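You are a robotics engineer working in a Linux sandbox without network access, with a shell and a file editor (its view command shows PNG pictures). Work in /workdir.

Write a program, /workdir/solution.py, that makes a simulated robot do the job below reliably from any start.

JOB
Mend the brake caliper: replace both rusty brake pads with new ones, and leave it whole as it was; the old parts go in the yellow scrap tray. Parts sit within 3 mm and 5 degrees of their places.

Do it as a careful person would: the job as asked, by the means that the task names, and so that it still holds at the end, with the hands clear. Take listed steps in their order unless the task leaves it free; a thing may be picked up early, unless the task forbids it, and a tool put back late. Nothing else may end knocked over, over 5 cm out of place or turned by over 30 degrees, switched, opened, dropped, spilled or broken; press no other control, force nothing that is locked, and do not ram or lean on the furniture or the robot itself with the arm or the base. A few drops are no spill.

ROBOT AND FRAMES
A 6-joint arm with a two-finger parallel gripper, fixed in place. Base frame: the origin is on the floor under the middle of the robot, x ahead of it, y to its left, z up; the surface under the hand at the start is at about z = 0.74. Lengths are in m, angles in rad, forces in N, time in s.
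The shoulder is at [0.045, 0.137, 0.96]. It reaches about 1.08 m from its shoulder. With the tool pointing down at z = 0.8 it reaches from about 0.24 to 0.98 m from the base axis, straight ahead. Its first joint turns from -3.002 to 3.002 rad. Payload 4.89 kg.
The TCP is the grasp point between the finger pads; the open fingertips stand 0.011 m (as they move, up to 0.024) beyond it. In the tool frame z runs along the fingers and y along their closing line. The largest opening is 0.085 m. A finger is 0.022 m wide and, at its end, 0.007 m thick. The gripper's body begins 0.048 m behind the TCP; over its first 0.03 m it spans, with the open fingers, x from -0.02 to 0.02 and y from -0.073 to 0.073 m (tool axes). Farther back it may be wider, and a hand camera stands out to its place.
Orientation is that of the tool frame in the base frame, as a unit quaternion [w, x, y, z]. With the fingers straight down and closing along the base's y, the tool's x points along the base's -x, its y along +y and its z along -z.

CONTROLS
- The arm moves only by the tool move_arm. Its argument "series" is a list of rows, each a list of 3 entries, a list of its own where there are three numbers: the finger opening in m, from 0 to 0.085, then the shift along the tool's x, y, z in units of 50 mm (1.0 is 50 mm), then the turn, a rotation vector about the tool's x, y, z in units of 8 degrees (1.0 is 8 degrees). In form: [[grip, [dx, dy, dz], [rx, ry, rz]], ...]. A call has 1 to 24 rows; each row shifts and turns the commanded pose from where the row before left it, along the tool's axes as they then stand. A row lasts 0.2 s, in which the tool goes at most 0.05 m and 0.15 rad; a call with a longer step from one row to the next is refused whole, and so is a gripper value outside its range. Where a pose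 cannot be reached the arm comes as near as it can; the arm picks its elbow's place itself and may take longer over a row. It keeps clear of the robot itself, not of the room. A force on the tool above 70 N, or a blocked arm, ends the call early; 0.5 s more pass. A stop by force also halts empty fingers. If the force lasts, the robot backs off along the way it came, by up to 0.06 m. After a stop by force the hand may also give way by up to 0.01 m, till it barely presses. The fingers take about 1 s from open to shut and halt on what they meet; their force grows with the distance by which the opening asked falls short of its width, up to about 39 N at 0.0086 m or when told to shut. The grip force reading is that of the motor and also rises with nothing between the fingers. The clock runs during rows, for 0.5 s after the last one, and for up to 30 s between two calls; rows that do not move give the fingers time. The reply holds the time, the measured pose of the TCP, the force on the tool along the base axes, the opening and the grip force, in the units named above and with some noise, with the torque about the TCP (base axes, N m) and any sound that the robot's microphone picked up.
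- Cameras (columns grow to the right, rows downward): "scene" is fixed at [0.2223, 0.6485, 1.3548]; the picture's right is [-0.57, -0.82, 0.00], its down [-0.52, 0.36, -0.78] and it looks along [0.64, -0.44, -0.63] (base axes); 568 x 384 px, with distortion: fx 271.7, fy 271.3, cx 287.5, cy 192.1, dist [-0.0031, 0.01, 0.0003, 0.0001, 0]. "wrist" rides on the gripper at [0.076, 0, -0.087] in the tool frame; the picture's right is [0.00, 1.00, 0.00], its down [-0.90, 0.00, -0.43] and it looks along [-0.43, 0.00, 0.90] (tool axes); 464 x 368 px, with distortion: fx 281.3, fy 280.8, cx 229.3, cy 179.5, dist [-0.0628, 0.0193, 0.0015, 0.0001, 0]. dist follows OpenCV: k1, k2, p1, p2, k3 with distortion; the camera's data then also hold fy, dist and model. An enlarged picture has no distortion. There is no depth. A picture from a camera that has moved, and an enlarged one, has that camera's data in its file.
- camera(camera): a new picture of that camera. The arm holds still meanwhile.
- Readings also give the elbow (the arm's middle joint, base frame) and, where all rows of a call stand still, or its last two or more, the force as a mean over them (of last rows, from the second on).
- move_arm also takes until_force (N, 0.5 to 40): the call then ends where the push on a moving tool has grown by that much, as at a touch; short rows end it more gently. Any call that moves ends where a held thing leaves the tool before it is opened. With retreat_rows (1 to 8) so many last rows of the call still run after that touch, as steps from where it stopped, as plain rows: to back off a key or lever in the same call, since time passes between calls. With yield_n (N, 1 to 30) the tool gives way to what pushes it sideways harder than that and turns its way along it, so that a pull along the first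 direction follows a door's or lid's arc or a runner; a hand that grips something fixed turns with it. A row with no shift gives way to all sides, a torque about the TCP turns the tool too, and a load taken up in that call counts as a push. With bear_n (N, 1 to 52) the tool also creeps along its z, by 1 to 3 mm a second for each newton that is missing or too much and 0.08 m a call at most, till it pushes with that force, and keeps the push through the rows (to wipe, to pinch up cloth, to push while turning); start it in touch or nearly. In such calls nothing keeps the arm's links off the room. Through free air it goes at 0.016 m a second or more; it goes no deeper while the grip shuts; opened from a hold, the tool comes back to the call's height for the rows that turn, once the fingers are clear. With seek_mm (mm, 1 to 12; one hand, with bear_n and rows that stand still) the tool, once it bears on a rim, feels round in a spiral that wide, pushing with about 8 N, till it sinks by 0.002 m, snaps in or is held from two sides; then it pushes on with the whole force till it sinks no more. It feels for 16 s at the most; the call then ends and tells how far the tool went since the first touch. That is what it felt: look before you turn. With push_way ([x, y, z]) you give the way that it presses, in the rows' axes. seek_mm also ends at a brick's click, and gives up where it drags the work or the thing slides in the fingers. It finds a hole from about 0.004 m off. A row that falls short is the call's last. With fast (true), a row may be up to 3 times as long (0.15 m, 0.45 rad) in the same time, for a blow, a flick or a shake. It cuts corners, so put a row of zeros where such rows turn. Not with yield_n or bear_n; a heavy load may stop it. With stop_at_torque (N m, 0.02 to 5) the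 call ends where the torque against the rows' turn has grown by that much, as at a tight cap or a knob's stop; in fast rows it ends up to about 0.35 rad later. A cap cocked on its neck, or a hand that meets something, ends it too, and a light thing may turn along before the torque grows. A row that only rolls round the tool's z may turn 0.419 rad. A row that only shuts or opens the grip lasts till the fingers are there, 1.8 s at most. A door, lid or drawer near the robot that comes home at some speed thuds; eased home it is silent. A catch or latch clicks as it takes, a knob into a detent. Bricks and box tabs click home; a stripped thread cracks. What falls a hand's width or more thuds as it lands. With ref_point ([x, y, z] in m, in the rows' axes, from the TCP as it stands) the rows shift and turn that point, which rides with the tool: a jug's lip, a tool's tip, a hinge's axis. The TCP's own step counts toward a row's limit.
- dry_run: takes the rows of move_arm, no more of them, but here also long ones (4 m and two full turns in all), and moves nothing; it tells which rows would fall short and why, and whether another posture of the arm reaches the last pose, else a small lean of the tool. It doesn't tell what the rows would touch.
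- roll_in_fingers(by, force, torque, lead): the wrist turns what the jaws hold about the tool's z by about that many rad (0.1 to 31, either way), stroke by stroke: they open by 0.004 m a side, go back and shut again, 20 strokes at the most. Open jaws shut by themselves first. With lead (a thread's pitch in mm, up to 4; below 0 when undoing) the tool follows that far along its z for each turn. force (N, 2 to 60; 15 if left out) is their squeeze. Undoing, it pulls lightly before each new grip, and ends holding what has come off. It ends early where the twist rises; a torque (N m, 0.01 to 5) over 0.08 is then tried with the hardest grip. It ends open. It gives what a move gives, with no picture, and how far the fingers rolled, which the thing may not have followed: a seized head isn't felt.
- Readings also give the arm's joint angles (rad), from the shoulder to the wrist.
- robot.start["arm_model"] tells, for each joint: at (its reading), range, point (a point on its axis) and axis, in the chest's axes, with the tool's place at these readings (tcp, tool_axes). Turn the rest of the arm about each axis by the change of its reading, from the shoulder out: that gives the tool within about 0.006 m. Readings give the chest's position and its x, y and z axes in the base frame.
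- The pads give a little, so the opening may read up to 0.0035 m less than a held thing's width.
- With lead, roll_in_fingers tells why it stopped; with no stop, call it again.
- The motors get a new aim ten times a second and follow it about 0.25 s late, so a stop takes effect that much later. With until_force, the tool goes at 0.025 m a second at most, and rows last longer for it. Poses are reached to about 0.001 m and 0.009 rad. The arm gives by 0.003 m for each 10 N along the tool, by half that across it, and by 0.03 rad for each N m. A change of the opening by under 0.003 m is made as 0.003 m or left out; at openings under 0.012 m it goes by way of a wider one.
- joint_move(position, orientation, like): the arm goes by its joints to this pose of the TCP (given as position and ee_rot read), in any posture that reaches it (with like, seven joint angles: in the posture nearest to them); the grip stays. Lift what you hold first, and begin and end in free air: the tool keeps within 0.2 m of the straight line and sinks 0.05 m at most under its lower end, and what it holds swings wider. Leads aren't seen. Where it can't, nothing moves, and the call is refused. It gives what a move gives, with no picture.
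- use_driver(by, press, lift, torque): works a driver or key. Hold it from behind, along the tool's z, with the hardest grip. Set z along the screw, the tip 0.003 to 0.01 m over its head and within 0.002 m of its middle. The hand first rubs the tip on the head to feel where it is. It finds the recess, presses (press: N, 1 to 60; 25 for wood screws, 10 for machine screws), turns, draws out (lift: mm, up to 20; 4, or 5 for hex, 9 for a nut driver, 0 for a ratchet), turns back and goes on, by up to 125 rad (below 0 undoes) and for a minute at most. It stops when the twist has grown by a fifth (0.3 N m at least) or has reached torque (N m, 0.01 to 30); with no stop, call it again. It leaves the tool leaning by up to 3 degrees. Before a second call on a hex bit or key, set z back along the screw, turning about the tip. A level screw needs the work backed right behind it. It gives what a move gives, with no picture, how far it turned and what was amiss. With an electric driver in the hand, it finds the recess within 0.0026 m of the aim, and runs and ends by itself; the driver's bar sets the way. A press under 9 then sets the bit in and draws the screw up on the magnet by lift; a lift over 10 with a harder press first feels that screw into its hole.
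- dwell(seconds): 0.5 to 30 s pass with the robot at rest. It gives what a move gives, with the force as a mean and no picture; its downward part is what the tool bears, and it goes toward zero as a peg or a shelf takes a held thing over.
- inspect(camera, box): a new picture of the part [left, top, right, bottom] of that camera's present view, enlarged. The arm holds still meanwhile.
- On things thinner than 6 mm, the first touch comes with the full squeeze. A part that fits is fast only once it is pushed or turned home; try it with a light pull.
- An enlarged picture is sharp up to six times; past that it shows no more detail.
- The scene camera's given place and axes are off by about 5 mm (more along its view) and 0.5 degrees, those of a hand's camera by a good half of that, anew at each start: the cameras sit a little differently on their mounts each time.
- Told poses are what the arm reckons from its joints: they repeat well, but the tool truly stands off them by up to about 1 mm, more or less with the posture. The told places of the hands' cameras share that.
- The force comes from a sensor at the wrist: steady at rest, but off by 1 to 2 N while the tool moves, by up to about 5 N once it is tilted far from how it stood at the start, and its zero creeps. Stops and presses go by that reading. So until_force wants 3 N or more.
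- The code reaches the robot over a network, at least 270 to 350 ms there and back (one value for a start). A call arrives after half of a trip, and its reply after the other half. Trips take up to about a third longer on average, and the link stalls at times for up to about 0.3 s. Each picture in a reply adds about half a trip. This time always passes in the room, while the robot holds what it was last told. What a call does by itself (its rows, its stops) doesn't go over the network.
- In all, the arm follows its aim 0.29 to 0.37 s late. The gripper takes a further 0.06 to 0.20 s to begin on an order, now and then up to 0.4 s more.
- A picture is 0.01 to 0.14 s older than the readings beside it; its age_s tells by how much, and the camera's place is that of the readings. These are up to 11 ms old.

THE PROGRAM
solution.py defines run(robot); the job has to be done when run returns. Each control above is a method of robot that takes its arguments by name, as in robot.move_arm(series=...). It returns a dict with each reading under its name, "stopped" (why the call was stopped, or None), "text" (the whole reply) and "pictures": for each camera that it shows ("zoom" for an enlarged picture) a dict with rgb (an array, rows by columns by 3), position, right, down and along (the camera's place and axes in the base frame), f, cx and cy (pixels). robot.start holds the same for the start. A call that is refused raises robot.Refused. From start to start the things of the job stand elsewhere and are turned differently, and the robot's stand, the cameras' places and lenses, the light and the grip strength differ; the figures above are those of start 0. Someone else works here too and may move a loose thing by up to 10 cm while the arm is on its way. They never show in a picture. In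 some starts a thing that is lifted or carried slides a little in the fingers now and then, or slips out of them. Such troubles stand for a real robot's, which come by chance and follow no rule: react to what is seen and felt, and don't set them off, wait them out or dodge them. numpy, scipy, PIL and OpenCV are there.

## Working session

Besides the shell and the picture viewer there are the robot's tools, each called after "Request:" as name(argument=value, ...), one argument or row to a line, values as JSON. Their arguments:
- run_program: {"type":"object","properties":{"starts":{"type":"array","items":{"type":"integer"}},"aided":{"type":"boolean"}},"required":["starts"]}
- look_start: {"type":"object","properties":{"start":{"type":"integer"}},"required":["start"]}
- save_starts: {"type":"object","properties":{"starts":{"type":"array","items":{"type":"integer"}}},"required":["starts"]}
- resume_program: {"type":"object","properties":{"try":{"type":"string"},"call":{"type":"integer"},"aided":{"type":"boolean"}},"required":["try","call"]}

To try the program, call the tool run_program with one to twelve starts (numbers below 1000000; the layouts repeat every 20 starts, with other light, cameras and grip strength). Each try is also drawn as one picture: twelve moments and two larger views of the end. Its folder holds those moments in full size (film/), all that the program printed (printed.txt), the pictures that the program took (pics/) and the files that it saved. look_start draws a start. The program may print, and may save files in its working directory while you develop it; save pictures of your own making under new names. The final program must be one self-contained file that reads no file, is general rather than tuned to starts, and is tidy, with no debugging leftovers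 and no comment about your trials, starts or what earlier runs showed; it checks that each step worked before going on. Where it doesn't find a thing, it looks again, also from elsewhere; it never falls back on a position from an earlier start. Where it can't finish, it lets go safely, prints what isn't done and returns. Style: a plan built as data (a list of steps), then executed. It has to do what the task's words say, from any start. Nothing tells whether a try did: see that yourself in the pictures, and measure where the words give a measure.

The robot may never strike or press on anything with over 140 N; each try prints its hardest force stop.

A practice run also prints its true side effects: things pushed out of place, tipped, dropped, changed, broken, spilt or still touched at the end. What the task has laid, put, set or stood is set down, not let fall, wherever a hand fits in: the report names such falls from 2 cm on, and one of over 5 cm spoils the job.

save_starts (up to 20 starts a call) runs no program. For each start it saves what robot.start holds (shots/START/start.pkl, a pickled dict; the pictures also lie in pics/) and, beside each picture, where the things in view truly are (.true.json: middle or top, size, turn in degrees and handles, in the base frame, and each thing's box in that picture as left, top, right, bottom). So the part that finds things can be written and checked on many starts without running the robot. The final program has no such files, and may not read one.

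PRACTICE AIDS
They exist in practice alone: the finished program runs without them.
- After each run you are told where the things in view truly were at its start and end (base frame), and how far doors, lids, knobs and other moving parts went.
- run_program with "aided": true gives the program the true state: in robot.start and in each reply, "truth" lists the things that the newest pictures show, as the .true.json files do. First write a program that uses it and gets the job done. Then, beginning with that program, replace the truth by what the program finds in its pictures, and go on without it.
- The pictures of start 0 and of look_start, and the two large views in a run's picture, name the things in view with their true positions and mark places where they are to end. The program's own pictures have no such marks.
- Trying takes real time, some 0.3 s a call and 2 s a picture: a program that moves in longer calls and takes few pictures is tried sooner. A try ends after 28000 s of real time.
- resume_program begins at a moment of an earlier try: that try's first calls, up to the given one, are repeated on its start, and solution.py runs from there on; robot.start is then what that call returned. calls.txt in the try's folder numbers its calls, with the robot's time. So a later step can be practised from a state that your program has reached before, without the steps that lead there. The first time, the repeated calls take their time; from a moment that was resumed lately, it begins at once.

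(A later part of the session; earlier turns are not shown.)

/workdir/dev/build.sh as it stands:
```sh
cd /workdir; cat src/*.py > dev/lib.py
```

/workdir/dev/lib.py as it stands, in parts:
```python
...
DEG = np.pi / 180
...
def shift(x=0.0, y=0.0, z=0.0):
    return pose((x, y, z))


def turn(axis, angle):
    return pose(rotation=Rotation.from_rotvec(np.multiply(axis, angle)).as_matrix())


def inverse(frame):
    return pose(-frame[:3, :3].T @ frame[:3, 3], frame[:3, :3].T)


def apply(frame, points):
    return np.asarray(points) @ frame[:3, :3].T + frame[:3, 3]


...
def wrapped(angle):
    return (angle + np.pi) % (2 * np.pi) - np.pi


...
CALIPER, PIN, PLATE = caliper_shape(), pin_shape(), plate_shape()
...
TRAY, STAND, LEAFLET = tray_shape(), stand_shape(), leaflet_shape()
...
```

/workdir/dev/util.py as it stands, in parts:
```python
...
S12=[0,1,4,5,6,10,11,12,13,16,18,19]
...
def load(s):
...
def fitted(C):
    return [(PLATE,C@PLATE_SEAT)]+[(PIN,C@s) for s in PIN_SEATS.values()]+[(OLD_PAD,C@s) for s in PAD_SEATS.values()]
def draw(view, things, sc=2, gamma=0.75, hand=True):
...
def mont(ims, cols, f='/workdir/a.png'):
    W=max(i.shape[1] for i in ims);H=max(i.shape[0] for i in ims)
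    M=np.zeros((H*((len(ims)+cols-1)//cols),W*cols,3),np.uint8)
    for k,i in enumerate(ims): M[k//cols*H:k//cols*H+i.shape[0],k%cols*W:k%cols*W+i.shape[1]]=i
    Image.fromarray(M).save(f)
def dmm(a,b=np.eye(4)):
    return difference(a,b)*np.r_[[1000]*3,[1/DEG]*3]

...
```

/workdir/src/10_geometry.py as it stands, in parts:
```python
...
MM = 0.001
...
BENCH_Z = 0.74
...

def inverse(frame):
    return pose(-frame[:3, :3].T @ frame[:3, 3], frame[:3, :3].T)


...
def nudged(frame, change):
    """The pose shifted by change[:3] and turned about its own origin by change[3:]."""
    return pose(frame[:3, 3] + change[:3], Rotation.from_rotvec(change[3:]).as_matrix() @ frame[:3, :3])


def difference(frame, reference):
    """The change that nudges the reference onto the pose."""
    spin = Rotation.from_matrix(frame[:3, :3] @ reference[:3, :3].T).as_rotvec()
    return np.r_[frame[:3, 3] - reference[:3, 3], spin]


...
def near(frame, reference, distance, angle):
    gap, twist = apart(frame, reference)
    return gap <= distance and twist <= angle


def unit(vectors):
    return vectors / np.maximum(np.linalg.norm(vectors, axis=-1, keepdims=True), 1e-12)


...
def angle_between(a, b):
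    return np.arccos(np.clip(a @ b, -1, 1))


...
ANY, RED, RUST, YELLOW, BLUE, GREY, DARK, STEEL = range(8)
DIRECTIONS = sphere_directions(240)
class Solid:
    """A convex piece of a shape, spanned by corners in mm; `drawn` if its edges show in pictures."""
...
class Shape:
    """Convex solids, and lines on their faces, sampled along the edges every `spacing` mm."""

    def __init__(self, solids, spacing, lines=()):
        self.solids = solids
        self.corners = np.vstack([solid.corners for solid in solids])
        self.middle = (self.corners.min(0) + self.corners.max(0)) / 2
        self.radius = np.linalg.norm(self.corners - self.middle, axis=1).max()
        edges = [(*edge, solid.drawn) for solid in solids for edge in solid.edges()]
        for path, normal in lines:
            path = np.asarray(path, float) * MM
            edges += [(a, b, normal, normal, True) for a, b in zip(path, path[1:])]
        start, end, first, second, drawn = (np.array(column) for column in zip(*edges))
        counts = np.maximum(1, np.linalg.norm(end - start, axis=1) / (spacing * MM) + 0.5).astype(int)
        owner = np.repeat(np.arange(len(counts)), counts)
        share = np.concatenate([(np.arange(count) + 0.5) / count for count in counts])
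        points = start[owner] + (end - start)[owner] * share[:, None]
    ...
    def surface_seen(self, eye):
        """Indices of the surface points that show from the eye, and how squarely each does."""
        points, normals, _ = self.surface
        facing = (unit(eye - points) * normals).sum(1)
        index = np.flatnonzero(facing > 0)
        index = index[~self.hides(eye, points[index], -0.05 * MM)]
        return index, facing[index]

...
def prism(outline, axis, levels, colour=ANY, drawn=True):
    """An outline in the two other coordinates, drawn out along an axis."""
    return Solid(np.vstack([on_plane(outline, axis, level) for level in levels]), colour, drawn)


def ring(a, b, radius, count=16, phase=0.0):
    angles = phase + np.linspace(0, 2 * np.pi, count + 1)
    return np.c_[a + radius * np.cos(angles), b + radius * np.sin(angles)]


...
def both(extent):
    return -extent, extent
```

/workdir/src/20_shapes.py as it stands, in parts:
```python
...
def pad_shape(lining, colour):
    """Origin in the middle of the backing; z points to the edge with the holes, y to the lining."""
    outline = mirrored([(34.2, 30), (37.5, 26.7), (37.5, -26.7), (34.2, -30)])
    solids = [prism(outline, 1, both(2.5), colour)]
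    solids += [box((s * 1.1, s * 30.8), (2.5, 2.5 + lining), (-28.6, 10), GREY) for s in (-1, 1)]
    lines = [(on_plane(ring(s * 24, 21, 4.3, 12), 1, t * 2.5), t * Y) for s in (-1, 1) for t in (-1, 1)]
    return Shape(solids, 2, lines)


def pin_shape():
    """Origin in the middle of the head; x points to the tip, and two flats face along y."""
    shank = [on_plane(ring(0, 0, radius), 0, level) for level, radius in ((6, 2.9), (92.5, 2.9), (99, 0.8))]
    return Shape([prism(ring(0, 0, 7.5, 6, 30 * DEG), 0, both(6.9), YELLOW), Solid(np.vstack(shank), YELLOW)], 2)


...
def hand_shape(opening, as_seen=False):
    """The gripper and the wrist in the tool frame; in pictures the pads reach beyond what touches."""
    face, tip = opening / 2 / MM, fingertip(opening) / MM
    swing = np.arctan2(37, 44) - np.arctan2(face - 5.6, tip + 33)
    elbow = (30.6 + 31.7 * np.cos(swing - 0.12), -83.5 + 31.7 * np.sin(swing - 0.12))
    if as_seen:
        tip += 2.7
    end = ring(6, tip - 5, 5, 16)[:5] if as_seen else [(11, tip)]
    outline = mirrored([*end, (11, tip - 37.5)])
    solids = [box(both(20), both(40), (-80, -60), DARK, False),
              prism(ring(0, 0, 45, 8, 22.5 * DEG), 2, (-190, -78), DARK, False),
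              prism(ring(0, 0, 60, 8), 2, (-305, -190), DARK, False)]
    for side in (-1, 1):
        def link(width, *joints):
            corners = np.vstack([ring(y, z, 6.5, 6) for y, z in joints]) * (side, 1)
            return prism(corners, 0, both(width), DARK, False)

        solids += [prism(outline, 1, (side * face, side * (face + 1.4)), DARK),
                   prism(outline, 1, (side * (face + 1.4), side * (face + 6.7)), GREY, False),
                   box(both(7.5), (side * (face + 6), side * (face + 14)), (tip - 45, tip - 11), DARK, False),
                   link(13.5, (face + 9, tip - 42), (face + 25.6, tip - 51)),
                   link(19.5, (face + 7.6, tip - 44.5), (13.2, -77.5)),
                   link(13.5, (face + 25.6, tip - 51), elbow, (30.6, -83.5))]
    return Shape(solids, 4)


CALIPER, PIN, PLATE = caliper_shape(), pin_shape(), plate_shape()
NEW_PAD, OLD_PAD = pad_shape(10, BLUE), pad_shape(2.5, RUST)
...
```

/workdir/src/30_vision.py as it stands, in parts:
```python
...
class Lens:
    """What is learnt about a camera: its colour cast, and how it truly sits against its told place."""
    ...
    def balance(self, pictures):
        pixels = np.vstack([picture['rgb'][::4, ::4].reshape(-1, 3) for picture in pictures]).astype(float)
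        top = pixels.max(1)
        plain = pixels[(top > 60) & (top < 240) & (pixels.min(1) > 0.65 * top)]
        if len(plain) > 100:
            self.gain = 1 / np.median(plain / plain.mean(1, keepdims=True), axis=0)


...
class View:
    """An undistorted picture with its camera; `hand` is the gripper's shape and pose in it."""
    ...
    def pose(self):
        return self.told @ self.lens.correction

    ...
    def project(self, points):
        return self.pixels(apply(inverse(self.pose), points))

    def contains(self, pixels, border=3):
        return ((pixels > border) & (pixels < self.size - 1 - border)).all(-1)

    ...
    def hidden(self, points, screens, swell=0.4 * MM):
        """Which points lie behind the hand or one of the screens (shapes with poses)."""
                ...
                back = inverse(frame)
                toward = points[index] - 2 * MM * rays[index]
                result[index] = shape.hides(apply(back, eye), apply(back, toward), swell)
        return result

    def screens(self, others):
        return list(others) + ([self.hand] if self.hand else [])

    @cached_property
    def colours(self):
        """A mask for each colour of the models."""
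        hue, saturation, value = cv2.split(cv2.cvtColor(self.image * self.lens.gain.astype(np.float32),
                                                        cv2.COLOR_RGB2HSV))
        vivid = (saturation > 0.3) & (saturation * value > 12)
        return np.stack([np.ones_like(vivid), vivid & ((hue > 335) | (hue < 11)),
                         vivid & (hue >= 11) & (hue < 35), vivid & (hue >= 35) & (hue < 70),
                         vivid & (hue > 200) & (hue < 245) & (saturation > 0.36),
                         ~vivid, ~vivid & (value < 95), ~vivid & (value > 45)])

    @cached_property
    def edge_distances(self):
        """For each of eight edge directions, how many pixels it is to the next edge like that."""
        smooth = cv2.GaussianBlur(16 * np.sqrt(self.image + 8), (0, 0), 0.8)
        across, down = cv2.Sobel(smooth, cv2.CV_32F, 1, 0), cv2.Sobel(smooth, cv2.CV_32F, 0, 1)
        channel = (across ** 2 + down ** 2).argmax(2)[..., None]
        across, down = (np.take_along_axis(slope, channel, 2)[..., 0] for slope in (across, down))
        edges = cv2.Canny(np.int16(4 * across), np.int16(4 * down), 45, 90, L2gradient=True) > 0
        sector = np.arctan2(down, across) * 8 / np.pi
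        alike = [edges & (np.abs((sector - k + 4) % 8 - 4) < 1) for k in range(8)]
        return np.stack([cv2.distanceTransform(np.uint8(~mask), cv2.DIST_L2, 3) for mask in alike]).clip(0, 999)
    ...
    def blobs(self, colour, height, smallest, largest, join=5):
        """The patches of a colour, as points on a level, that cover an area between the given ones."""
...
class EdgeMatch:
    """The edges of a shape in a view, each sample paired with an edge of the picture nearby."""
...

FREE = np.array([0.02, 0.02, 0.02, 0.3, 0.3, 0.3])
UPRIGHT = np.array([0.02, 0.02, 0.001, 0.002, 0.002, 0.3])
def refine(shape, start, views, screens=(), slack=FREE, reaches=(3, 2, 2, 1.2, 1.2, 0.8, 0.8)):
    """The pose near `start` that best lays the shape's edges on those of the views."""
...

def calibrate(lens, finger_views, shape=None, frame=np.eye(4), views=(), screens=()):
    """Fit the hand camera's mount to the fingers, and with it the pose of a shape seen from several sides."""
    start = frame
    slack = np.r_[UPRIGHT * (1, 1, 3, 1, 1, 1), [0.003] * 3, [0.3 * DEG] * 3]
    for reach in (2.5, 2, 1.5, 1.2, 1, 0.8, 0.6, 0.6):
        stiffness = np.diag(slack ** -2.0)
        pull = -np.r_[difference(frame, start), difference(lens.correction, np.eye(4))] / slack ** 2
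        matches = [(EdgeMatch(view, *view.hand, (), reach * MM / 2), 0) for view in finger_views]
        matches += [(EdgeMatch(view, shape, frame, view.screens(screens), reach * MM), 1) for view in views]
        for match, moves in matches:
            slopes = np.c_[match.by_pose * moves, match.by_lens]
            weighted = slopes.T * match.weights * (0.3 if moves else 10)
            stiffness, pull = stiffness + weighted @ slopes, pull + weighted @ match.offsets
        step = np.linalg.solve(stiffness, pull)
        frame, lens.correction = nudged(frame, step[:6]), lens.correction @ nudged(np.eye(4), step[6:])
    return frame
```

View /workdir/a.png

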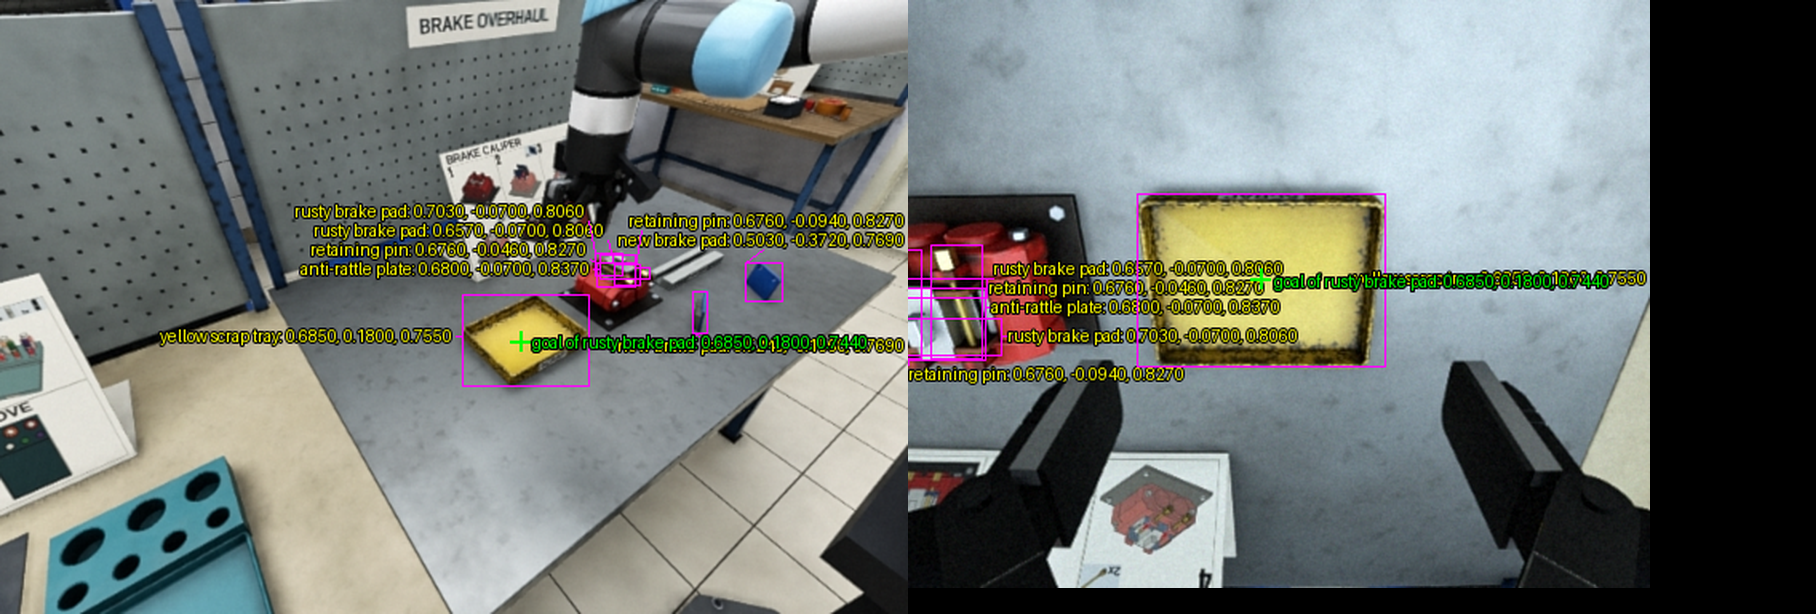

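```bash
cd /workdir/dev; cat > t5.py <<'E'
from util import *
for s in range(20):
    st=pickle.load(open(f'/workdir/shots/{s}/start.pkl','rb'))
    T=[]
    for c in ('scene','wrist'):
        j=json.load(open(f'/workdir/shots/{s}/pics/000_{c}.true.json'))
        j=j if isinstance(j,list) else j.get('things',j)
        for t in j:
            if 'centre' in t and not any(t['centre']==u['centre'] for u in T): T.append(t)
    if s==0: print(T[0]); print(st.keys()); print(st['arm_model'])
    pl=[t for t in T if 'plate' in t['name']]
    sc=st['pictures']['scene']
    o=f"{s} tcp {np.round(st['position'],2)} sh {np.round(st['arm_model']['joints'][0]['point'],2) if 'joints' in st['arm_model'] else ''} ch {np.round(st['chest position'],2)} cam {np.round(sc['position'],2)}"
    if pl:
        C=shift(*pl[0]['centre'][:2],0.74)@turn(Z,(pl[0]['yaw']+90)*DEG)
        o+=f" cal {C[:2,3]} {pl[0]['yaw']+90:.0f}"
        for t in T:
            if 'new' in t['name']: o+=f" pad {apply(inverse(C),t['centre'])[:2]} y{wrapped((t['yaw']-pl[0]['yaw']-90)*DEG)/DEG:.0f} t{t.get('tilt')}"
    print(o)
E
python t5.py
```

```text
{'name': 'new brake pad', 'centre': [0.503, -0.372, 0.769], 'size': [0.075, 0.015, 0.06], 'yaw': 151.0, 'tilt': 8, 'foot_top_z': [0.739, 0.8], 'box': [466, 164, 489, 188]}
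dict_keys(['stopped', 'text', 'time', 'position', 'ee_rot', 'contact_force', 'wrist_torque', 'grip_width', 'gripper_force', 'joint angles', 'elbow', 'chest position', 'chest axes', 'pictures', 'arm_model'])
{'at': [0.11153, 0.15865, 0.0, 1.67307, 1.83329, 1.57272, 0.11222], 'range': [[-2.96706, 2.96706], [-1.65806, 1.95477], [0.0, 0.0], [0.03491, 2.86234], [-1.15192, 4.76475], [-2.96706, 2.96706], [-3.05433, 3.05433]], 'point': [[0.06, 0.0, 0.0], [0.0447, 0.1371, 0.0], [0.0447, 0.1371, 0.0], [0.126, 0.0144, 0.4197], [0.5023, 0.0565, 0.3186], [0.4882, 0.1828, 0.3186], [0.5878, 0.1937, 0.2187]], 'axis': [[0.0, 0.0, 1.0], [-0.1112, 0.9938, 0.0], [0.0, 0.0, 0.0], [-0.1112, 0.9938, 0.0], [0.1112, -0.9938, 0.0], [-0.9938, -0.1112, -0.0016], [0.0018, -0.0018, -1.0]], 'slides': [False, False, False, False, False, False, False], 'tcp': [0.588, 0.1934, 0.0767], 'tool_axes': [[-1.0, 0.0008, -0.0018], [0.0008, 1.0, -0.0018], [0.0018, -0.0018, -1.0]]}
0 tcp [0.59 0.19 1.04] sh  ch [ 0.   -0.    0.96] cam [0.22 0.65 1.35] cal [ 0.68 -0.07] 0 pad [-0.18 -0.3 ] y151 t8 pad [-0.16 -0.09] y-60 t8
1 tcp [0.43 0.26 1.05] sh  ch [-0.    0.    0.96] cam [0.22 0.5  1.51] cal [0.53 0.5 ] 45 pad [ 0.03 -0.28] y131 t8 pad [ 0.13 -0.14] y-26 t8
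2 tcp [0.56 0.04 1.1 ] sh  ch [0.   0.   0.96] cam [0.05 0.5  1.51] cal [ 0.63 -0.07] 0 pad [ 0.12 -0.36] y-102 t8 pad [ 0.06 -0.19] y-167 t8
3 tcp [0.59 0.25 1.13] sh  ch [0.   0.   0.96] cam [0.4  0.65 1.51] cal [0.46 0.36] 45 pad [ 0.07 -0.28] y-83 t8 pad [ 0.12 -0.05] y46 t8
4 tcp [ 0.54 -0.27  1.13] sh  ch [-0.    0.    0.96] cam [ 0.4  -0.5   1.51] cal [ 0.71 -0.39] -45 pad [-0.02 -0.41] y34 t8 pad [ 0.12 -0.29] y171 t8
5 tcp [0.24 0.49 1.04] sh  ch [0.   0.   0.96] cam [0.4  0.5  1.51] cal [0.6  0.43] 45 pad [-0.15 -0.39] y-131 t8 pad [ 0.11 -0.06] y-113 t90
6 tcp [0.53 0.17 1.08] sh  ch [-0.    0.    0.96] cam [0.4  0.5  1.51] cal [0.42 0.54] 45 pad [-0.11 -0.05] y150 t90 pad [-0.19 -0.11] y58 t8
7 tcp [0.56 0.16 1.04] sh  ch [-0.    0.    0.96] cam [ 0.22 -0.5   1.35] cal [ 0.68 -0.07] 0 pad [ 0.1  -0.16] y-102 t8 pad [ 0.12 -0.29] y146 t8
8 tcp [0.09 0.59 1.03] sh  ch [ 0.   -0.    0.96] cam [0.22 0.5  1.51] cal [0.53 0.43] 45 pad [-0.16  0.09] y-69 t8 pad [-0.15 -0.14] y178 t8
9 tcp [0.56 0.04 1.02] sh  ch [0.   0.   0.96] cam [0.05 0.65 1.35] cal [0.49 0.47] 45 pad [-0.13 -0.14] y136 t8 pad [-0.18 -0.26] y-153 t8
10 tcp [0.48 0.25 1.05] sh  ch [ 0.   -0.    0.96] cam [0.4  0.65 1.51] cal [0.46 0.43] 45 pad [ 0.05 -0.4 ] y-69 t8 pad [-0.17 -0.15] y62 t8
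11 tcp [ 0.46 -0.27  1.05] sh  ch [-0.    0.    0.96] cam [ 0.05 -0.65  1.51] cal [ 0.58 -0.12] 0 pad [ 0.04 -0.26] y37 t8 pad [-0.14 -0.19] y-80 t8
12 tcp [ 0.33 -0.42  1.03] sh  ch [-0.   -0.    0.96] cam [ 0.4  -0.5   1.35] cal [ 0.5  -0.39] -45 pad [-0.08 -0.12] y0 t60 pad [ 0.08 -0.28] y144 t8
13 tcp [0.08 0.48 1.09] sh  ch [-0.   -0.    0.96] cam [0.4  0.65 1.51] cal [0.46 0.57] 45 pad [ 0.11 -0.26] y98 t8 pad [-0.12  0.04] y54 t90
14 tcp [0.5  0.38 1.13] sh  ch [ 0.   -0.    0.96] cam [0.4  0.5  1.51] cal [0.53 0.43] 45 pad [-0.24  0.04] y-88 t8 pad [ 0.17 -0.23] y-113 t8
15 tcp [ 0.62 -0.05  1.11] sh  ch [ 0.   -0.    0.96] cam [0.05 0.65 1.51] cal [0.53 0.43] 45 pad [-0.03 -0.35] y-142 t8 pad [-0.07 -0.16] y81 t8
16 tcp [ 0.48 -0.38  1.06] sh  ch [ 0.   -0.    0.96] cam [ 0.05 -0.5   1.36] cal [ 0.64 -0.25] -45 pad [-0.09 -0.12] y1 t75 pad [ 0.12 -0.12] y-102 t8
17 tcp [0.13 0.42 1.07] sh  ch [-0.    0.    0.96] cam [ 0.4  -0.65  1.52] cal [0.49 0.4 ] 45 pad [-0.14 -0.16] y-91 t8 pad [ 0.09 -0.3 ] y46 t8
18 tcp [0.52 0.2  1.09] sh  ch [0.   0.   0.96] cam [ 0.22 -0.65  1.36] cal [ 0.78 -0.07] 0 pad [-0.2  -0.07] y79 t8 pad [ 0.05 -0.15] y-172 t8
19 tcp [ 0.54 -0.32  1.06] sh  ch [-0.   -0.    0.96] cam [ 0.05 -0.5   1.36] cal [0.68 0.03] 0 pad [-0.16  0.01] y17 t8 pad [-0.16 -0.36] y-101 t8
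```

```bash
cd /workdir/dev; cat > t6.py <<'E'
from util import *
ims=[]
for s in S12:
    v,lens,C,T=load(s)
    w=v['survey'][1]
    ims.append(np.uint8(w.image.clip(0,255))[::-1,::-1])
mont(ims,4)
E
python t6.py
```

```text
(no output)
```

View /workdir/a.png

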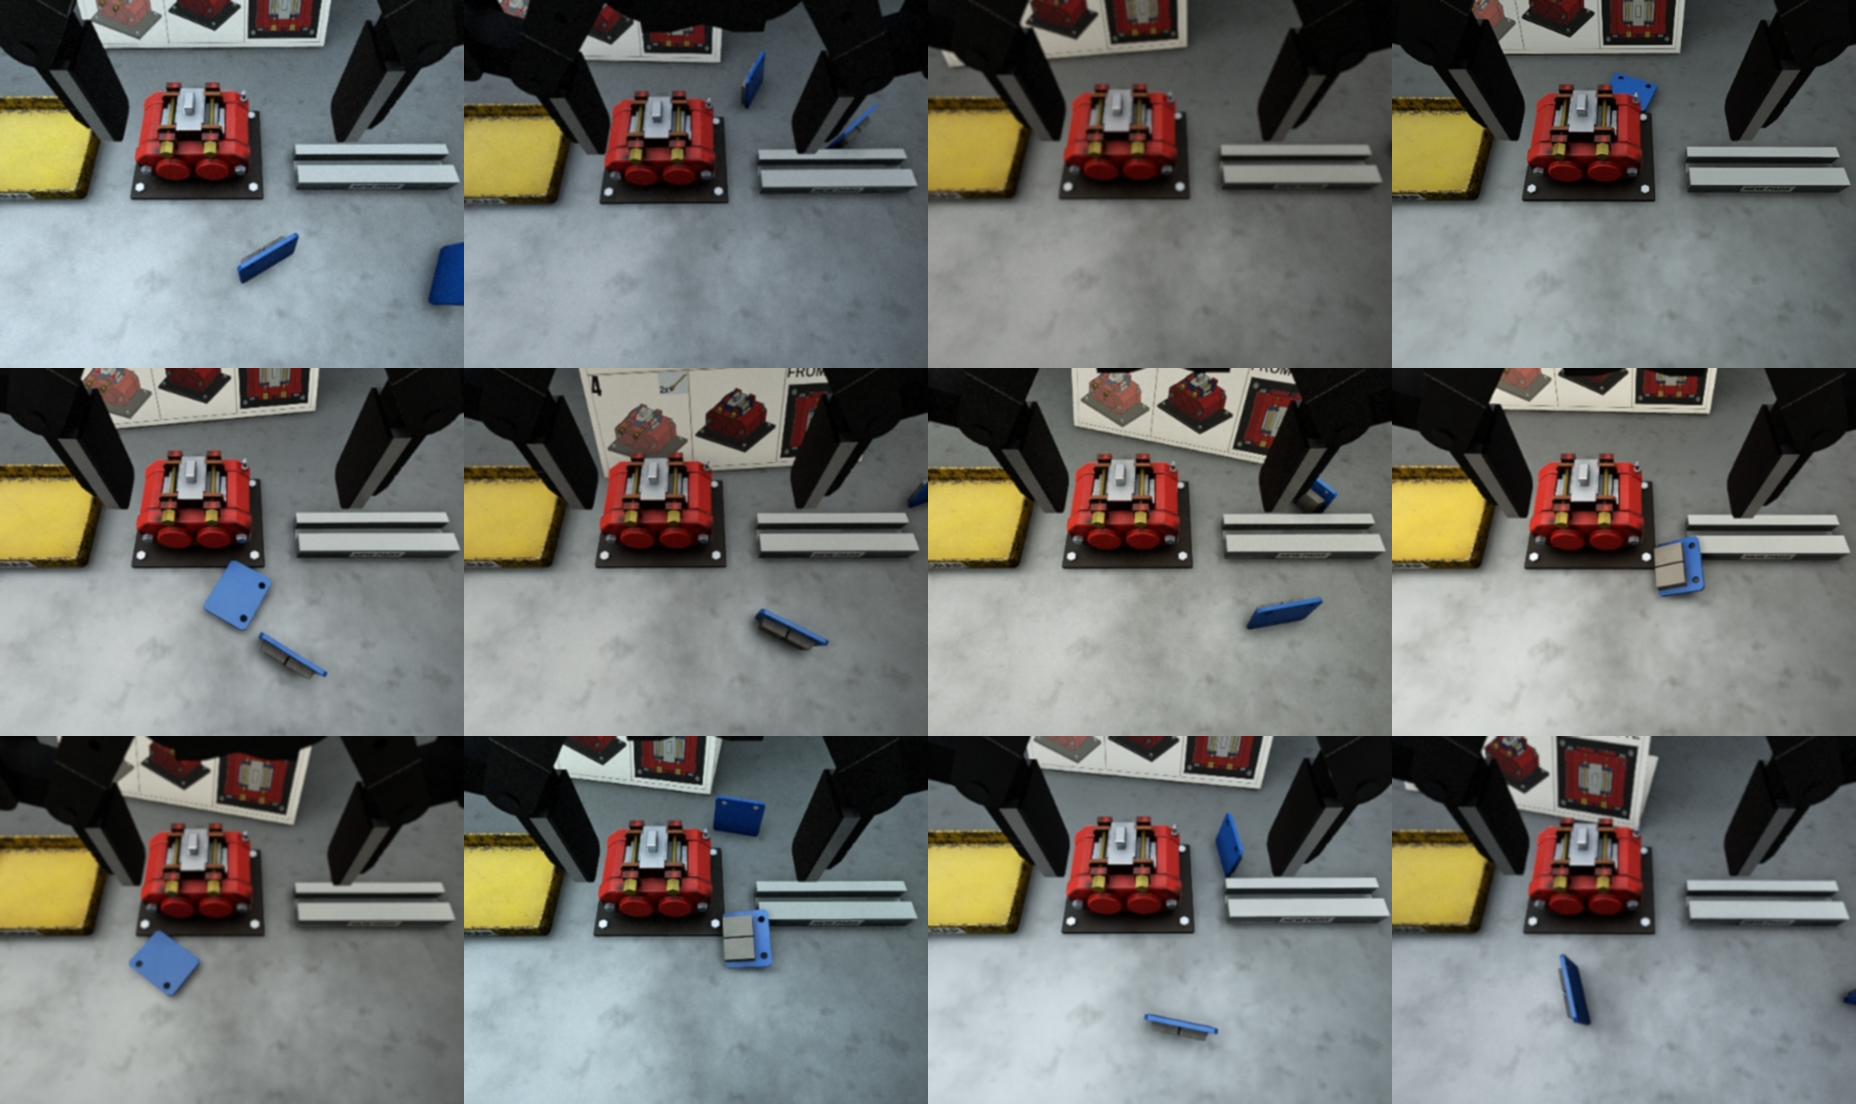

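```bash
cd /workdir; python - <<'E'
s=open('src/30_vision.py').read()
i=s.index('def calibrate(')
s=s[:i]+'''def calibrate(lens, shape, start, views, screens):
    """Fit the hand camera's mount, and with it the pose of a shape on the bench seen from several sides."""
    frame = start
    slack = np.r_[UPRIGHT * (1, 1, 0.3, 1, 1, 1), 0.002, 0.002, 0.004, [0.3 * DEG] * 3]
    for reach in (4, 3, 2.5, 2, 1.5, 1.2, 1, 0.8, 0.6, 0.6):
        stiffness = np.diag(slack ** -2.0)
        pull = -np.r_[difference(frame, start), difference(lens.correction, np.eye(4))] / slack ** 2
        for view in views:
            match = EdgeMatch(view, shape, frame, view.screens(screens), reach * MM)
            slopes = np.c_[match.by_pose, match.by_lens]
            weighted = slopes.T * match.weights * 0.3
            stiffness, pull = stiffness + weighted @ slopes, pull + weighted @ match.offsets
        step = np.linalg.solve(stiffness, pull)
        frame, lens.correction = nudged(frame, step[:6]), lens.correction @ nudged(np.eye(4), step[6:])
    return frame


class Sighting:
    """A pose of a shape, and how well the views bear it out."""

    def __init__(self, shape, frame, views, screens=()):
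        self.pose = frame
        whole = shown = found = painted = alike = 1e-6
        points, _, colours = shape.surface
        for view in views:
            match = EdgeMatch(view, shape, frame, view.screens(screens), 0.8 * MM)
            whole, shown, found = whole + match.whole, shown + match.shares.sum(), found + match.found
            index, facing = shape.surface_seen(apply(inverse(frame), view.pose[:3, 3]))
            places = apply(frame, points[index])
            pixels = view.project(places)
            facing = facing * (view.contains(pixels) & ~view.hidden(places, view.screens(screens)))
            painted += facing.sum()
            alike += facing @ view.sample(view.colours, colours[index], pixels)
        self.in_sight, self.edges, self.colour = shown / whole, found / shown, alike / painted
        self.merit = shown * (self.edges + self.colour - 1.2)
        self.sure = self.in_sight > 0.15 and self.edges > 0.55 and self.colour > 0.6


def likeness(shape, frames, view, tolerance):
    """How well each of many poses fits the view's edges and colours, roughly; zero where it is out of sight."""
    relative = inverse(view.pose) @ frames
    back, origins = relative[:, :3, :3].swapaxes(1, 2), relative[:, None, :3, 3]
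    middles = shape.middle @ back + origins[:, 0]
    aspect = ((back @ middles[..., None])[..., 0] @ DIRECTIONS.T).argmin(1)
    edges, faces = (table[aspect] for table in shape.aspects)
    points = shape.points[edges] @ back + origins
    pixels = view.pixels(points)
    along = view.pixels(points + MM * shape.tangents[edges] @ back) - pixels
    sector = np.rint(np.arctan2(-along[..., 0], along[..., 1]) * 8 / np.pi).astype(int) % 8
    width = np.maximum(1, tolerance * view.focal[0] / np.maximum(middles[:, 2:], 0.05))
    closeness = 1 / (1 + (view.sample(view.edge_distances, sector, pixels) / width) ** 2)
    result = ((closeness - 0.3) * view.shows(pixels)).mean(1)
    points, _, colours = shape.surface
    pixels = view.pixels(points[faces] @ back + origins)
    alike = (view.sample(view.colours, colours[faces], pixels) - 0.5) * TELLING[colours[faces]]
    return result + (alike * view.shows(pixels)).mean(1)


def scattered(shape, frames, distance, count, slack):
    """For each pose, itself and others around it."""
    change = RANDOM.normal(size=(len(frames), count, 6)) * distance * slack / FREE
    change[:, 0] = 0
    spins = Rotation.from_rotvec(change[..., 3:].reshape(-1, 3) * 1.5 / shape.radius).as_matrix()
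    result = np.repeat(frames, count, axis=0)
    middles = result[:, :3, :3] @ shape.middle + result[:, :3, 3] + change[..., :3].reshape(-1, 3)
    result[:, :3, :3] = spins @ result[:, :3, :3]
    result[:, :3, 3] = middles - result[:, :3, :3] @ shape.middle
    return result


def guesses(shape, place, spread, count, upright):
    """Poses around a place: upright on the bench, or else in any way that the shape can lie or lean."""
    spins = Rotation.from_rotvec(RANDOM.uniform(-np.pi, np.pi, (count, 1)) * Z).as_matrix()
    raised = np.zeros(count)
    if not upright:
        spins = spins @ RANDOM.choice(shape.rests, count)[:, :3, :3]
        spins[::3] = Rotation.random(len(spins[::3]), RANDOM).as_matrix()
        raised[::2] = RANDOM.uniform(0, max(place[2] - BENCH_Z, 0), len(raised[::2]))
    frames = np.tile(np.eye(4), (count, 1, 1))
    frames[:, :3, :3] = spins
    frames[:, :3, 3] = place + RANDOM.uniform(-spread, spread, (count, 3)) - spins @ shape.middle
    frames[:, 2, 3] = BENCH_Z + raised - (spins[:, 2] @ shape.corners.T).min(1)
    return frames


def search(shape, place, spread, views, screens=(), upright=False, count=6000):
    """The best sighting of a shape within about `spread` of a place."""
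    def scores(frames, tolerance):
        return sum(likeness(shape, frames, view, tolerance) for view in views)

    slack, size = UPRIGHT if upright else FREE, shape.radius / 50
    frames = guesses(shape, place, spread, count, upright)
    score = scores(frames, 5 * size)
    for step, keep in ((5, 200), (4, 150), (3, 100), (2.5, 70), (2, 50), (1.5, 30), (1, 20), (0.7, 15), (0.5, 15)):
        tries = 1500 // keep + 5
        frames = scattered(shape, frames[np.argsort(-score)[:keep]], 0.7 * step * size, tries, slack)
        score = scores(frames, max(step, 1) * size).reshape(keep, tries)
        frames, score = frames[np.arange(keep) * tries + score.argmax(1)], score.max(1)
    distinct = []
    for frame in frames[np.argsort(-score)]:
        if len(distinct) < 3 and not any(near(frame, other, 5 * size, 15 * DEG) for other in distinct):
            distinct.append(frame)
    best = best_fit(shape, distinct, views, screens, slack)
    return best_fit(shape, [best.pose @ twin for twin in shape.twins], views, screens, slack)


def best_fit(shape, starts, views, screens=(), slack=FREE):
    fits = (refine(shape, start, views, screens, slack) for start in starts)
    return max((Sighting(shape, frame, views, screens) for frame in fits), key=lambda sighting: sighting.merit)
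'''
s=s.replace('''    def screens(self, others):
''','''    def sample(self, maps, layer, pixels):
        column, row = np.moveaxis(np.clip(pixels + 0.5, 0, self.size - 1).astype(int), -1, 0)
        return maps[layer, row, column]

    def shows(self, pixels):
        return self.sample(self.open_field, 0, pixels)

    @cached_property
    def open_field(self):
        """A mask of the pixels that are neither on the border nor covered by the hand."""
        mask = np.pad(np.ones(self.size[::-1] - 4, np.uint8), 2)
        for solid in self.hand[0].solids if self.hand else ():
            corners = apply(inverse(self.pose) @ self.hand[1], solid.corners)
            if corners[:, 2].min() > 0.01:
                cv2.fillConvexPoly(mask, cv2.convexHull(np.int32(self.pixels(corners))), 0)
        return mask[None]

    def screens(self, others):
''')
s=s.replace('''FREE = np.array''','''RANDOM = np.random.default_rng(0)
TELLING = np.array([0, 1, 1, 1, 1, 0.7, 0.7, 0.3])
FREE = np.array''')
open('src/30_vision.py','w').write(s)

s=open('src/10_geometry.py').read()
s=s.replace('''    """Convex solids, and lines on their faces, sampled along the edges every `spacing` mm."""

    def __init__(self, solids, spacing, lines=()):
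        self.solids = solids
''','''    """Convex solids, and lines on their faces, sampled along the edges every `spacing` mm.

    `twins` are turns of the shape that look much like it.
    """

    def __init__(self, solids, spacing, lines=(), twins=()):
        self.solids, self.twins = solids, [np.eye(4), *twins]
''')
s=s.replace('''    @cached_property
    def surface(self):''','''    @cached_property
    def rests(self):
        """The poses in which it can rest on level ground through the origin."""
        volumes = [solid.hull.volume for solid in self.solids]
        weight = np.average([solid.middle for solid in self.solids], axis=0, weights=volumes)
        hull, result = ConvexHull(self.corners), []
        for *normal, level in np.unique(hull.equations.round(7) + 0.0, axis=0):
            foot = weight - (weight @ normal + level) * np.array(normal)
            if (hull.equations @ np.r_[foot, 1]).max() < 1e-6:
                result.append(shift(z=-level) @ swing(np.array(normal), -Z))
        return np.array(result)

    @cached_property
    def surface(self):''')
s=s.replace('''def inverse(frame):''','''def swing(start, end):
    """The shortest turn that takes one direction into another."""
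    axis = np.cross(start, end)
    return turn(unit(axis) if np.linalg.norm(axis) > 1e-9 else X, angle_between(start, end))


def inverse(frame):''')
open('src/10_geometry.py','w').write(s)
s=open('src/20_shapes.py').read()
s=s.replace("    return Shape(solids, 2, lines)","    return Shape(solids, 2, lines, [turn(axis, np.pi) for axis in (X, Y, Z)])")
s=s.replace('''    return Shape([prism(ring(0, 0, 7.5, 6, 30 * DEG), 0, both(6.9), YELLOW), Solid(np.vstack(shank), YELLOW)], 2)''','''    solids = [prism(ring(0, 0, 7.5, 6, 30 * DEG), 0, both(6.9), YELLOW), Solid(np.vstack(shank), YELLOW)]
    return Shape(solids, 2, twins=[turn(X, 20 * DEG), turn(X, -20 * DEG)])''')
s=s.replace("swing =","bend =").replace("(swing - 0.12)","(bend - 0.12)")
open('src/20_shapes.py','w').write(s)
E
cd dev; cat > t6.py <<'E'
from util import *
for n,sh in (('pad',NEW_PAD),('old',OLD_PAD),('pin',PIN),('plate',PLATE)):
    print(n,[ (np.round(-r[2,:3],2).tolist(), round(r[2,3]*1000,1)) for r in sh.rests])
for s in range(20):
    st=pickle.load(open(f'/workdir/shots/{s}/start.pkl','rb'))
    T=[t for c in ('scene','wrist') for t in (lambda j: j if isinstance(j,list) else j['things'])(json.load(open(f'/workdir/shots/{s}/pics/000_{c}.true.json'))) if 'plate' in t['name']]
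    C=shift(*T[0]['centre'][:2],0.74)@turn(Z,(T[0]['yaw']+90)*DEG)
    l=Lens(); l.balance([st['pictures']['scene']]); v=View(st['pictures']['scene'],l)
    b=[p for p in v.blobs(RED,0.79,0.0005,0.04) if 0.3<np.hypot(*p[:2])<1.1]
    print(s,[np.round(apply(inverse(C),p)[:2]*1000).tolist() for p in b])
E
python t6.py
```

```text
pad [([-0.0, -1.0, -0.0], np.float64(2.5)), ([-0.0, 0.14, -0.99], np.float64(30.1)), ([-0.0, 1.0, -0.0], np.float64(12.5))]
old [([-1.0, -0.0, -0.0], np.float64(37.5)), ([-0.0, -1.0, -0.0], np.float64(2.5)), ([-0.0, -0.0, -1.0], np.float64(30.0)), ([-0.0, -0.0, 1.0], np.float64(30.0)), ([-0.0, 1.0, -0.0], np.float64(5.0)), ([1.0, -0.0, -0.0], np.float64(37.5))]
pin [([-1.0, -0.0, -0.0], np.float64(6.9)), ([0.04, -1.0, 0.0], np.float64(6.8)), ([0.04, 1.0, 0.0], np.float64(6.8)), ([0.04, -0.5, -0.87], np.float64(6.8)), ([0.04, -0.5, 0.87], np.float64(6.8)), ([0.04, 0.5, -0.87], np.float64(6.8)), ([0.04, 0.5, 0.87], np.float64(6.8)), ([1.0, -0.0, -0.0], np.float64(99.0))]
plate [([-0.0, -0.75, 0.66], np.float64(14.4)), ([-0.0, -0.0, -1.0], np.float64(14.9)), ([-0.0, -0.0, 1.0], np.float64(15.2)), ([-0.0, 0.75, 0.66], np.float64(14.4))]
0 [[-15.0, 16.0], [264.0, -166.0], [277.0, -29.0], [260.0, 114.0]]
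1 [[2.0, 14.0], [251.0, -12.0], [261.0, 123.0], [250.0, 257.0], [-745.0, -547.0], [-839.0, -742.0], [352.0, -0.0], [352.0, -93.0]]
2 [[-16.0, 20.0], [281.0, -191.0], [427.0, -12.0], [240.0, -69.0], [442.0, -152.0], [180.0, 62.0]]
3 [[-674.0, -705.0], [10.0, 2.0], [326.0, 182.0], [301.0, -92.0], [352.0, 23.0], [266.0, 37.0], [226.0, 167.0], [350.0, -77.0]]
4 [[-3.0, -3.0], [260.0, -5.0], [249.0, 136.0]]
5 [[6.0, 7.0], [255.0, -77.0], [259.0, 56.0], [-649.0, -518.0], [248.0, 188.0], [342.0, -71.0]]
6 [[14.0, 2.0], [-666.0, -686.0], [272.0, -123.0], [381.0, 27.0], [260.0, 15.0], [233.0, 147.0], [352.0, -90.0], [365.0, -184.0], [-42.0, 0.0]]
7 [[-19.0, -11.0], [255.0, -136.0], [268.0, 1.0], [260.0, 128.0]]
8 [[-3.0, 19.0], [351.0, 171.0], [285.0, -90.0], [378.0, 18.0], [243.0, 34.0], [188.0, 160.0], [369.0, -82.0]]
9 [[-787.0, -577.0], [-1.0, 20.0], [393.0, 150.0], [239.0, -65.0], [384.0, -8.0], [222.0, 64.0], [185.0, 199.0], [346.0, -100.0], [368.0, -193.0]]
10 [[7.0, 8.0], [-588.0, -570.0], [212.0, -9.0], [141.0, -249.0], [207.0, -164.0], [134.0, -118.0], [118.0, 20.0], [189.0, -259.0], [198.0, -353.0]]
11 [[3.0, -17.0], [169.0, -226.0], [492.0, 136.0], [404.0, -38.0], [214.0, -91.0], [307.0, -166.0], [284.0, -253.0]]
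12 [[-2.0, -9.0], [272.0, -131.0], [415.0, 42.0], [282.0, 9.0], [368.0, -91.0], [274.0, 139.0], [367.0, -182.0]]
13 [[-0.0, 6.0], [176.0, -82.0], [-610.0, -589.0], [312.0, 23.0], [212.0, 49.0], [235.0, 180.0], [250.0, -77.0], [232.0, -166.0]]
14 [[6.0, 10.0], [211.0, -74.0], [357.0, 197.0], [331.0, 46.0], [219.0, 61.0], [212.0, 197.0], [289.0, -62.0], [287.0, -155.0]]
15 [[-850.0, -614.0], [-15.0, 27.0], [165.0, -12.0], [344.0, 28.0], [212.0, 113.0], [241.0, 246.0], [263.0, -48.0], [235.0, -137.0]]
16 [[1.0, -22.0], [265.0, 14.0], [387.0, 50.0]]
17 [[-19.0, -18.0], [223.0, -170.0], [226.0, -33.0], [469.0, 74.0], [207.0, 88.0], [390.0, -68.0], [392.0, -161.0]]
18 [[-25.0, -30.0], [245.0, -152.0], [273.0, -12.0], [271.0, 110.0]]
19 [[34.0, -14.0], [220.0, 139.0], [226.0, 250.0], [362.0, 113.0], [344.0, 22.0]]
```

```bash
cd /workdir/dev; cat > t6.py <<'E'
from util import *
def sym(F,C):
    d=dmm(inverse(C)@F); d[5]=(d[5]+90)%180-90; return d[[0,1,5]].round().tolist()
for s in range(20):
    st=pickle.load(open(f'/workdir/shots/{s}/start.pkl','rb'))
    T=[t for c in ('scene','wrist') for t in (lambda j: j if isinstance(j,list) else j['things'])(json.load(open(f'/workdir/shots/{s}/pics/000_{c}.true.json'))) if 'plate' in t['name']]
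    C=shift(*T[0]['centre'][:2],0.74)@turn(Z,(T[0]['yaw']+90)*DEG)
    l=Lens(); l.balance([st['pictures']['scene']]); v=View(st['pictures']['scene'],l)
    b=[p for p in v.blobs(RED,0.79,0.0005,0.04) if 0.3<np.hypot(*p[:2])<1.1][:3]
    t=time.time(); r=[search(CALIPER,p,0.04,[v],upright=True,count=3000) for p in b]
    print(s,round(time.time()-t,1),[(sym(x.pose,C),round(x.merit),round(float(x.edges),2),round(float(x.colour),2)) for x in r])
E
python t6.py
```

```text
0 6.7 [([0.0, -23.0, 1.0], 122, 0.58, 0.75), ([302.0, -111.0, -0.0], -261, 0.57, 0.34), ([309.0, -121.0, 28.0], -337, 0.53, 0.28)]
1 2.8 [([6.0, 2.0, 1.0], 397, 0.76, 0.82), ([296.0, -17.0, -85.0], -296, 0.53, 0.4), ([286.0, 64.0, -2.0], -454, 0.46, 0.33)]
2 2.9 [([-3.0, 3.0, 1.0], 293, 0.72, 0.79), ([350.0, -238.0, 45.0], -280, 0.52, 0.39), ([504.0, -10.0, 83.0], -115, 0.54, 0.53)]
3 2.9 [([-646.0, -652.0, -41.0], -222, 0.46, 0.51), ([2.0, -10.0, -0.0], 287, 0.71, 0.77), ([277.0, 156.0, 16.0], -400, 0.5, 0.34)]
4 2.8 [([-1.0, 8.0, 0.0], 351, 0.81, 0.72), ([317.0, -12.0, 74.0], -189, 0.56, 0.45), ([290.0, 125.0, 74.0], -363, 0.49, 0.34)]
5 2.3 [([3.0, -1.0, -0.0], 328, 0.77, 0.73), ([297.0, -82.0, 52.0], -278, 0.58, 0.36), ([305.0, 8.0, -48.0], -330, 0.49, 0.4)]
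6 1.8 [([4.0, -1.0, -1.0], 252, 0.76, 0.71), ([-716.0, -722.0, -44.0], -147, 0.41, 0.52), ([301.0, -150.0, 11.0], -278, 0.54, 0.4)]
7 1.9 [([-8.0, 0.0, -0.0], 252, 0.7, 0.75), ([258.0, -142.0, 84.0], -164, 0.56, 0.46), ([287.0, -54.0, -47.0], -186, 0.51, 0.48)]
8 2.0 [([3.0, 10.0, -0.0], 376, 0.76, 0.79), ([415.0, 179.0, -88.0], -203, 0.51, 0.5), ([315.0, -66.0, 32.0], -313, 0.56, 0.35)]
9 2.2 [([-812.0, -605.0, -31.0], -157, 0.56, 0.47), ([2.0, -3.0, 1.0], 316, 0.72, 0.8), ([450.0, 151.0, 81.0], -219, 0.43, 0.55)]
10 1.7 [([0.0, 1.0, -1.0], 429, 0.81, 0.79), ([-602.0, -636.0, -29.0], -448, 0.35, 0.41), ([274.0, -8.0, 82.0], -226, 0.48, 0.46)]
11 1.8 [([10.0, 0.0, -0.0], 338, 0.74, 0.8), ([219.0, -206.0, 78.0], -233, 0.56, 0.43), ([524.0, 198.0, -49.0], -265, 0.49, 0.44)]
12 2.0 [([-6.0, -2.0, -0.0], 340, 0.77, 0.78), ([332.0, -128.0, 72.0], -221, 0.55, 0.45), ([360.0, 17.0, 78.0], -475, 0.37, 0.38)]
13 2.0 [([-7.0, 3.0, -0.0], 249, 0.78, 0.67), ([196.0, -124.0, -13.0], -269, 0.55, 0.4), ([-647.0, -642.0, 34.0], -225, 0.33, 0.26)]
14 1.8 [([1.0, -0.0, -0.0], 259, 0.76, 0.69), ([242.0, -112.0, -4.0], -256, 0.53, 0.42), ([384.0, 251.0, 15.0], -37, 0.45, 0.61)]
15 2.0 [([-860.0, -615.0, -28.0], -266, 0.53, 0.4), ([-13.0, 4.0, -1.0], 277, 0.7, 0.78), ([200.0, -54.0, 40.0], -185, 0.57, 0.44)]
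16 2.0 [([3.0, 2.0, 0.0], 49, 0.57, 0.68), ([314.0, 28.0, 83.0], -278, 0.52, 0.41), ([342.0, 63.0, -65.0], -175, 0.55, 0.47)]
17 1.8 [([-3.0, -1.0, -0.0], 188, 0.69, 0.71), ([288.0, -151.0, -85.0], -105, 0.59, 0.49), ([289.0, -73.0, -17.0], -284, 0.52, 0.36)]
18 1.8 [([-14.0, -5.0, -0.0], 212, 0.67, 0.74), ([301.0, -146.0, 26.0], -88, 0.52, 0.49), ([300.0, -77.0, -2.0], -327, 0.47, 0.37)]
19 1.9 [([3.0, -4.0, -1.0], 168, 0.67, 0.7), ([248.0, 62.0, -31.0], -209, 0.57, 0.4), ([246.0, 220.0, -24.0], -308, 0.52, 0.35)]
```

```bash
cd /workdir/dev; cat > t6.py <<'E'
from util import *
def rel(x,C):
    d=dmm(inverse(C)@x.pose); return (d[[0,1,2,5]].round().tolist(),round(x.merit),round(float(x.edges),2),round(float(x.colour),2))
ims=[];R={}
for s in S12:
    v,lens,C,T=load(s)
    F=calibrate(lens,CALIPER,C,v['cal'],fitted(C))
    vs=v['survey']+v['first']
    scr=[(CALIPER,F)]
    tr=search(TRAY,apply(C,(0.01,.24,0)),0.05,vs,scr,True,2000)
    st=search(STAND,apply(C,(0,0,0)),0.35,vs,scr,True,30000)
    lf=search(LEAFLET,apply(C,(0.25,0,0)),0.2,vs+v['scene'],scr,True,10000)
    print(s,dmm(F,C)[[0,1,2,5]],rel(tr,C),rel(st,C),rel(lf,C))
    R[s]=(F,lens.correction,tr.pose,st.pose,lf.pose)
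    if s in (0,10,19): ims+=[draw(w,[(CALIPER,F),(TRAY,tr.pose),(STAND,st.pose),(LEAFLET,lf.pose)],1.3) for w in (vs[0],vs[2],v['scene'][0])]
mont(ims,3); pickle.dump(R,open('cal.pkl','wb'))
E
time python t6.py
```

```text
0 [ 0.4  -0.77  0.1  -0.15] ([1.0, 249.0, -1.0, 180.0], 270, 0.66, 1.0) ([-30.0, -242.0, -2.0, -0.0], 375, 0.87, 1.0) ([231.0, 1.0, 2.0, -180.0], 185, 0.71, 0.97)
1 [-0.06  0.    0.08  0.04] ([-1.0, 244.0, -2.0, -0.0], 257, 0.63, 1.0) ([-32.0, -241.0, -4.0, 0.0], 308, 0.74, 1.0) ([-29.0, -19.0, 1.0, -175.0], 107, 0.36, 0.99)
4 [0.67 0.58 0.16 0.27] ([1.0, 252.0, -1.0, 1.0], 201, 0.54, 1.0) ([-30.0, -239.0, -1.0, 0.0], 345, 0.79, 1.0) ([223.0, -3.0, 3.0, -173.0], 193, 0.62, 0.99)
5 [-0.08 -0.47  0.18  0.02] ([-0.0, 250.0, -1.0, -0.0], 286, 0.68, 1.0) ([-31.0, -240.0, -2.0, 0.0], 410, 0.91, 1.0) ([31.0, -3.0, -1.0, -155.0], 82, 0.35, 1.0)
6 [ 0.5  -0.1   0.11  0.06] ([0.0, 250.0, -0.0, -0.0], 265, 0.63, 1.0) ([-30.0, -240.0, -2.0, 0.0], 369, 0.86, 1.0) ([260.0, 38.0, 0.0, -173.0], 128, 0.52, 0.96)
10 [-0.84  0.04  0.11  0.32] ([3.0, 251.0, -1.0, -0.0], 263, 0.64, 1.0) ([-31.0, -239.0, -2.0, 0.0], 331, 0.79, 1.0) ([38.0, -22.0, 4.0, -149.0], 97, 0.36, 1.0)
11 [-0.44  0.3   0.09 -0.04] ([-0.0, 250.0, -0.0, 180.0], 282, 0.65, 1.0) ([-31.0, -240.0, -2.0, -0.0], 366, 0.85, 1.0) ([43.0, -17.0, 0.0, -147.0], 111, 0.45, 1.0)
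12 [ 0.09 -0.51 -0.05 -0.12] ([-0.0, 250.0, 0.0, 0.0], 245, 0.62, 1.0) ([-32.0, -241.0, -1.0, -0.0], 329, 0.84, 0.97) ([267.0, -44.0, -0.0, -171.0], 90, 0.4, 1.0)
13 [-0.56  0.04  0.03 -0.04] ([-2.0, 246.0, -1.0, 0.0], 213, 0.56, 1.0) ([-32.0, -241.0, -2.0, 0.0], 275, 0.69, 1.0) ([256.0, 46.0, -0.0, 158.0], 83, 0.41, 0.97)
16 [-0.42 -0.5   0.21  0.14] ([1.0, 250.0, -1.0, -0.0], 262, 0.63, 1.0) ([-29.0, -241.0, -3.0, 0.0], 346, 0.85, 0.98) ([14.0, -33.0, 1.0, 170.0], 91, 0.4, 0.95)
18 [ 0.15  0.03  0.07 -0.01] ([7.0, 249.0, -2.0, -0.0], 238, 0.61, 1.0) ([-30.0, -244.0, 1.0, 0.0], 364, 0.87, 1.0) ([250.0, -26.0, 1.0, 169.0], 120, 0.52, 0.96)
19 [ 0.4  -0.54  0.05 -0.23] ([7.0, 249.0, -1.0, -0.0], 233, 0.6, 1.0) ([-30.0, -241.0, -1.0, -0.0], 354, 0.84, 1.0) ([98.0, -28.0, -3.0, -78.0], 62, 0.34, 1.0)
real	2m3.312s
user	2m57.929s
sys	0m5.828s
```

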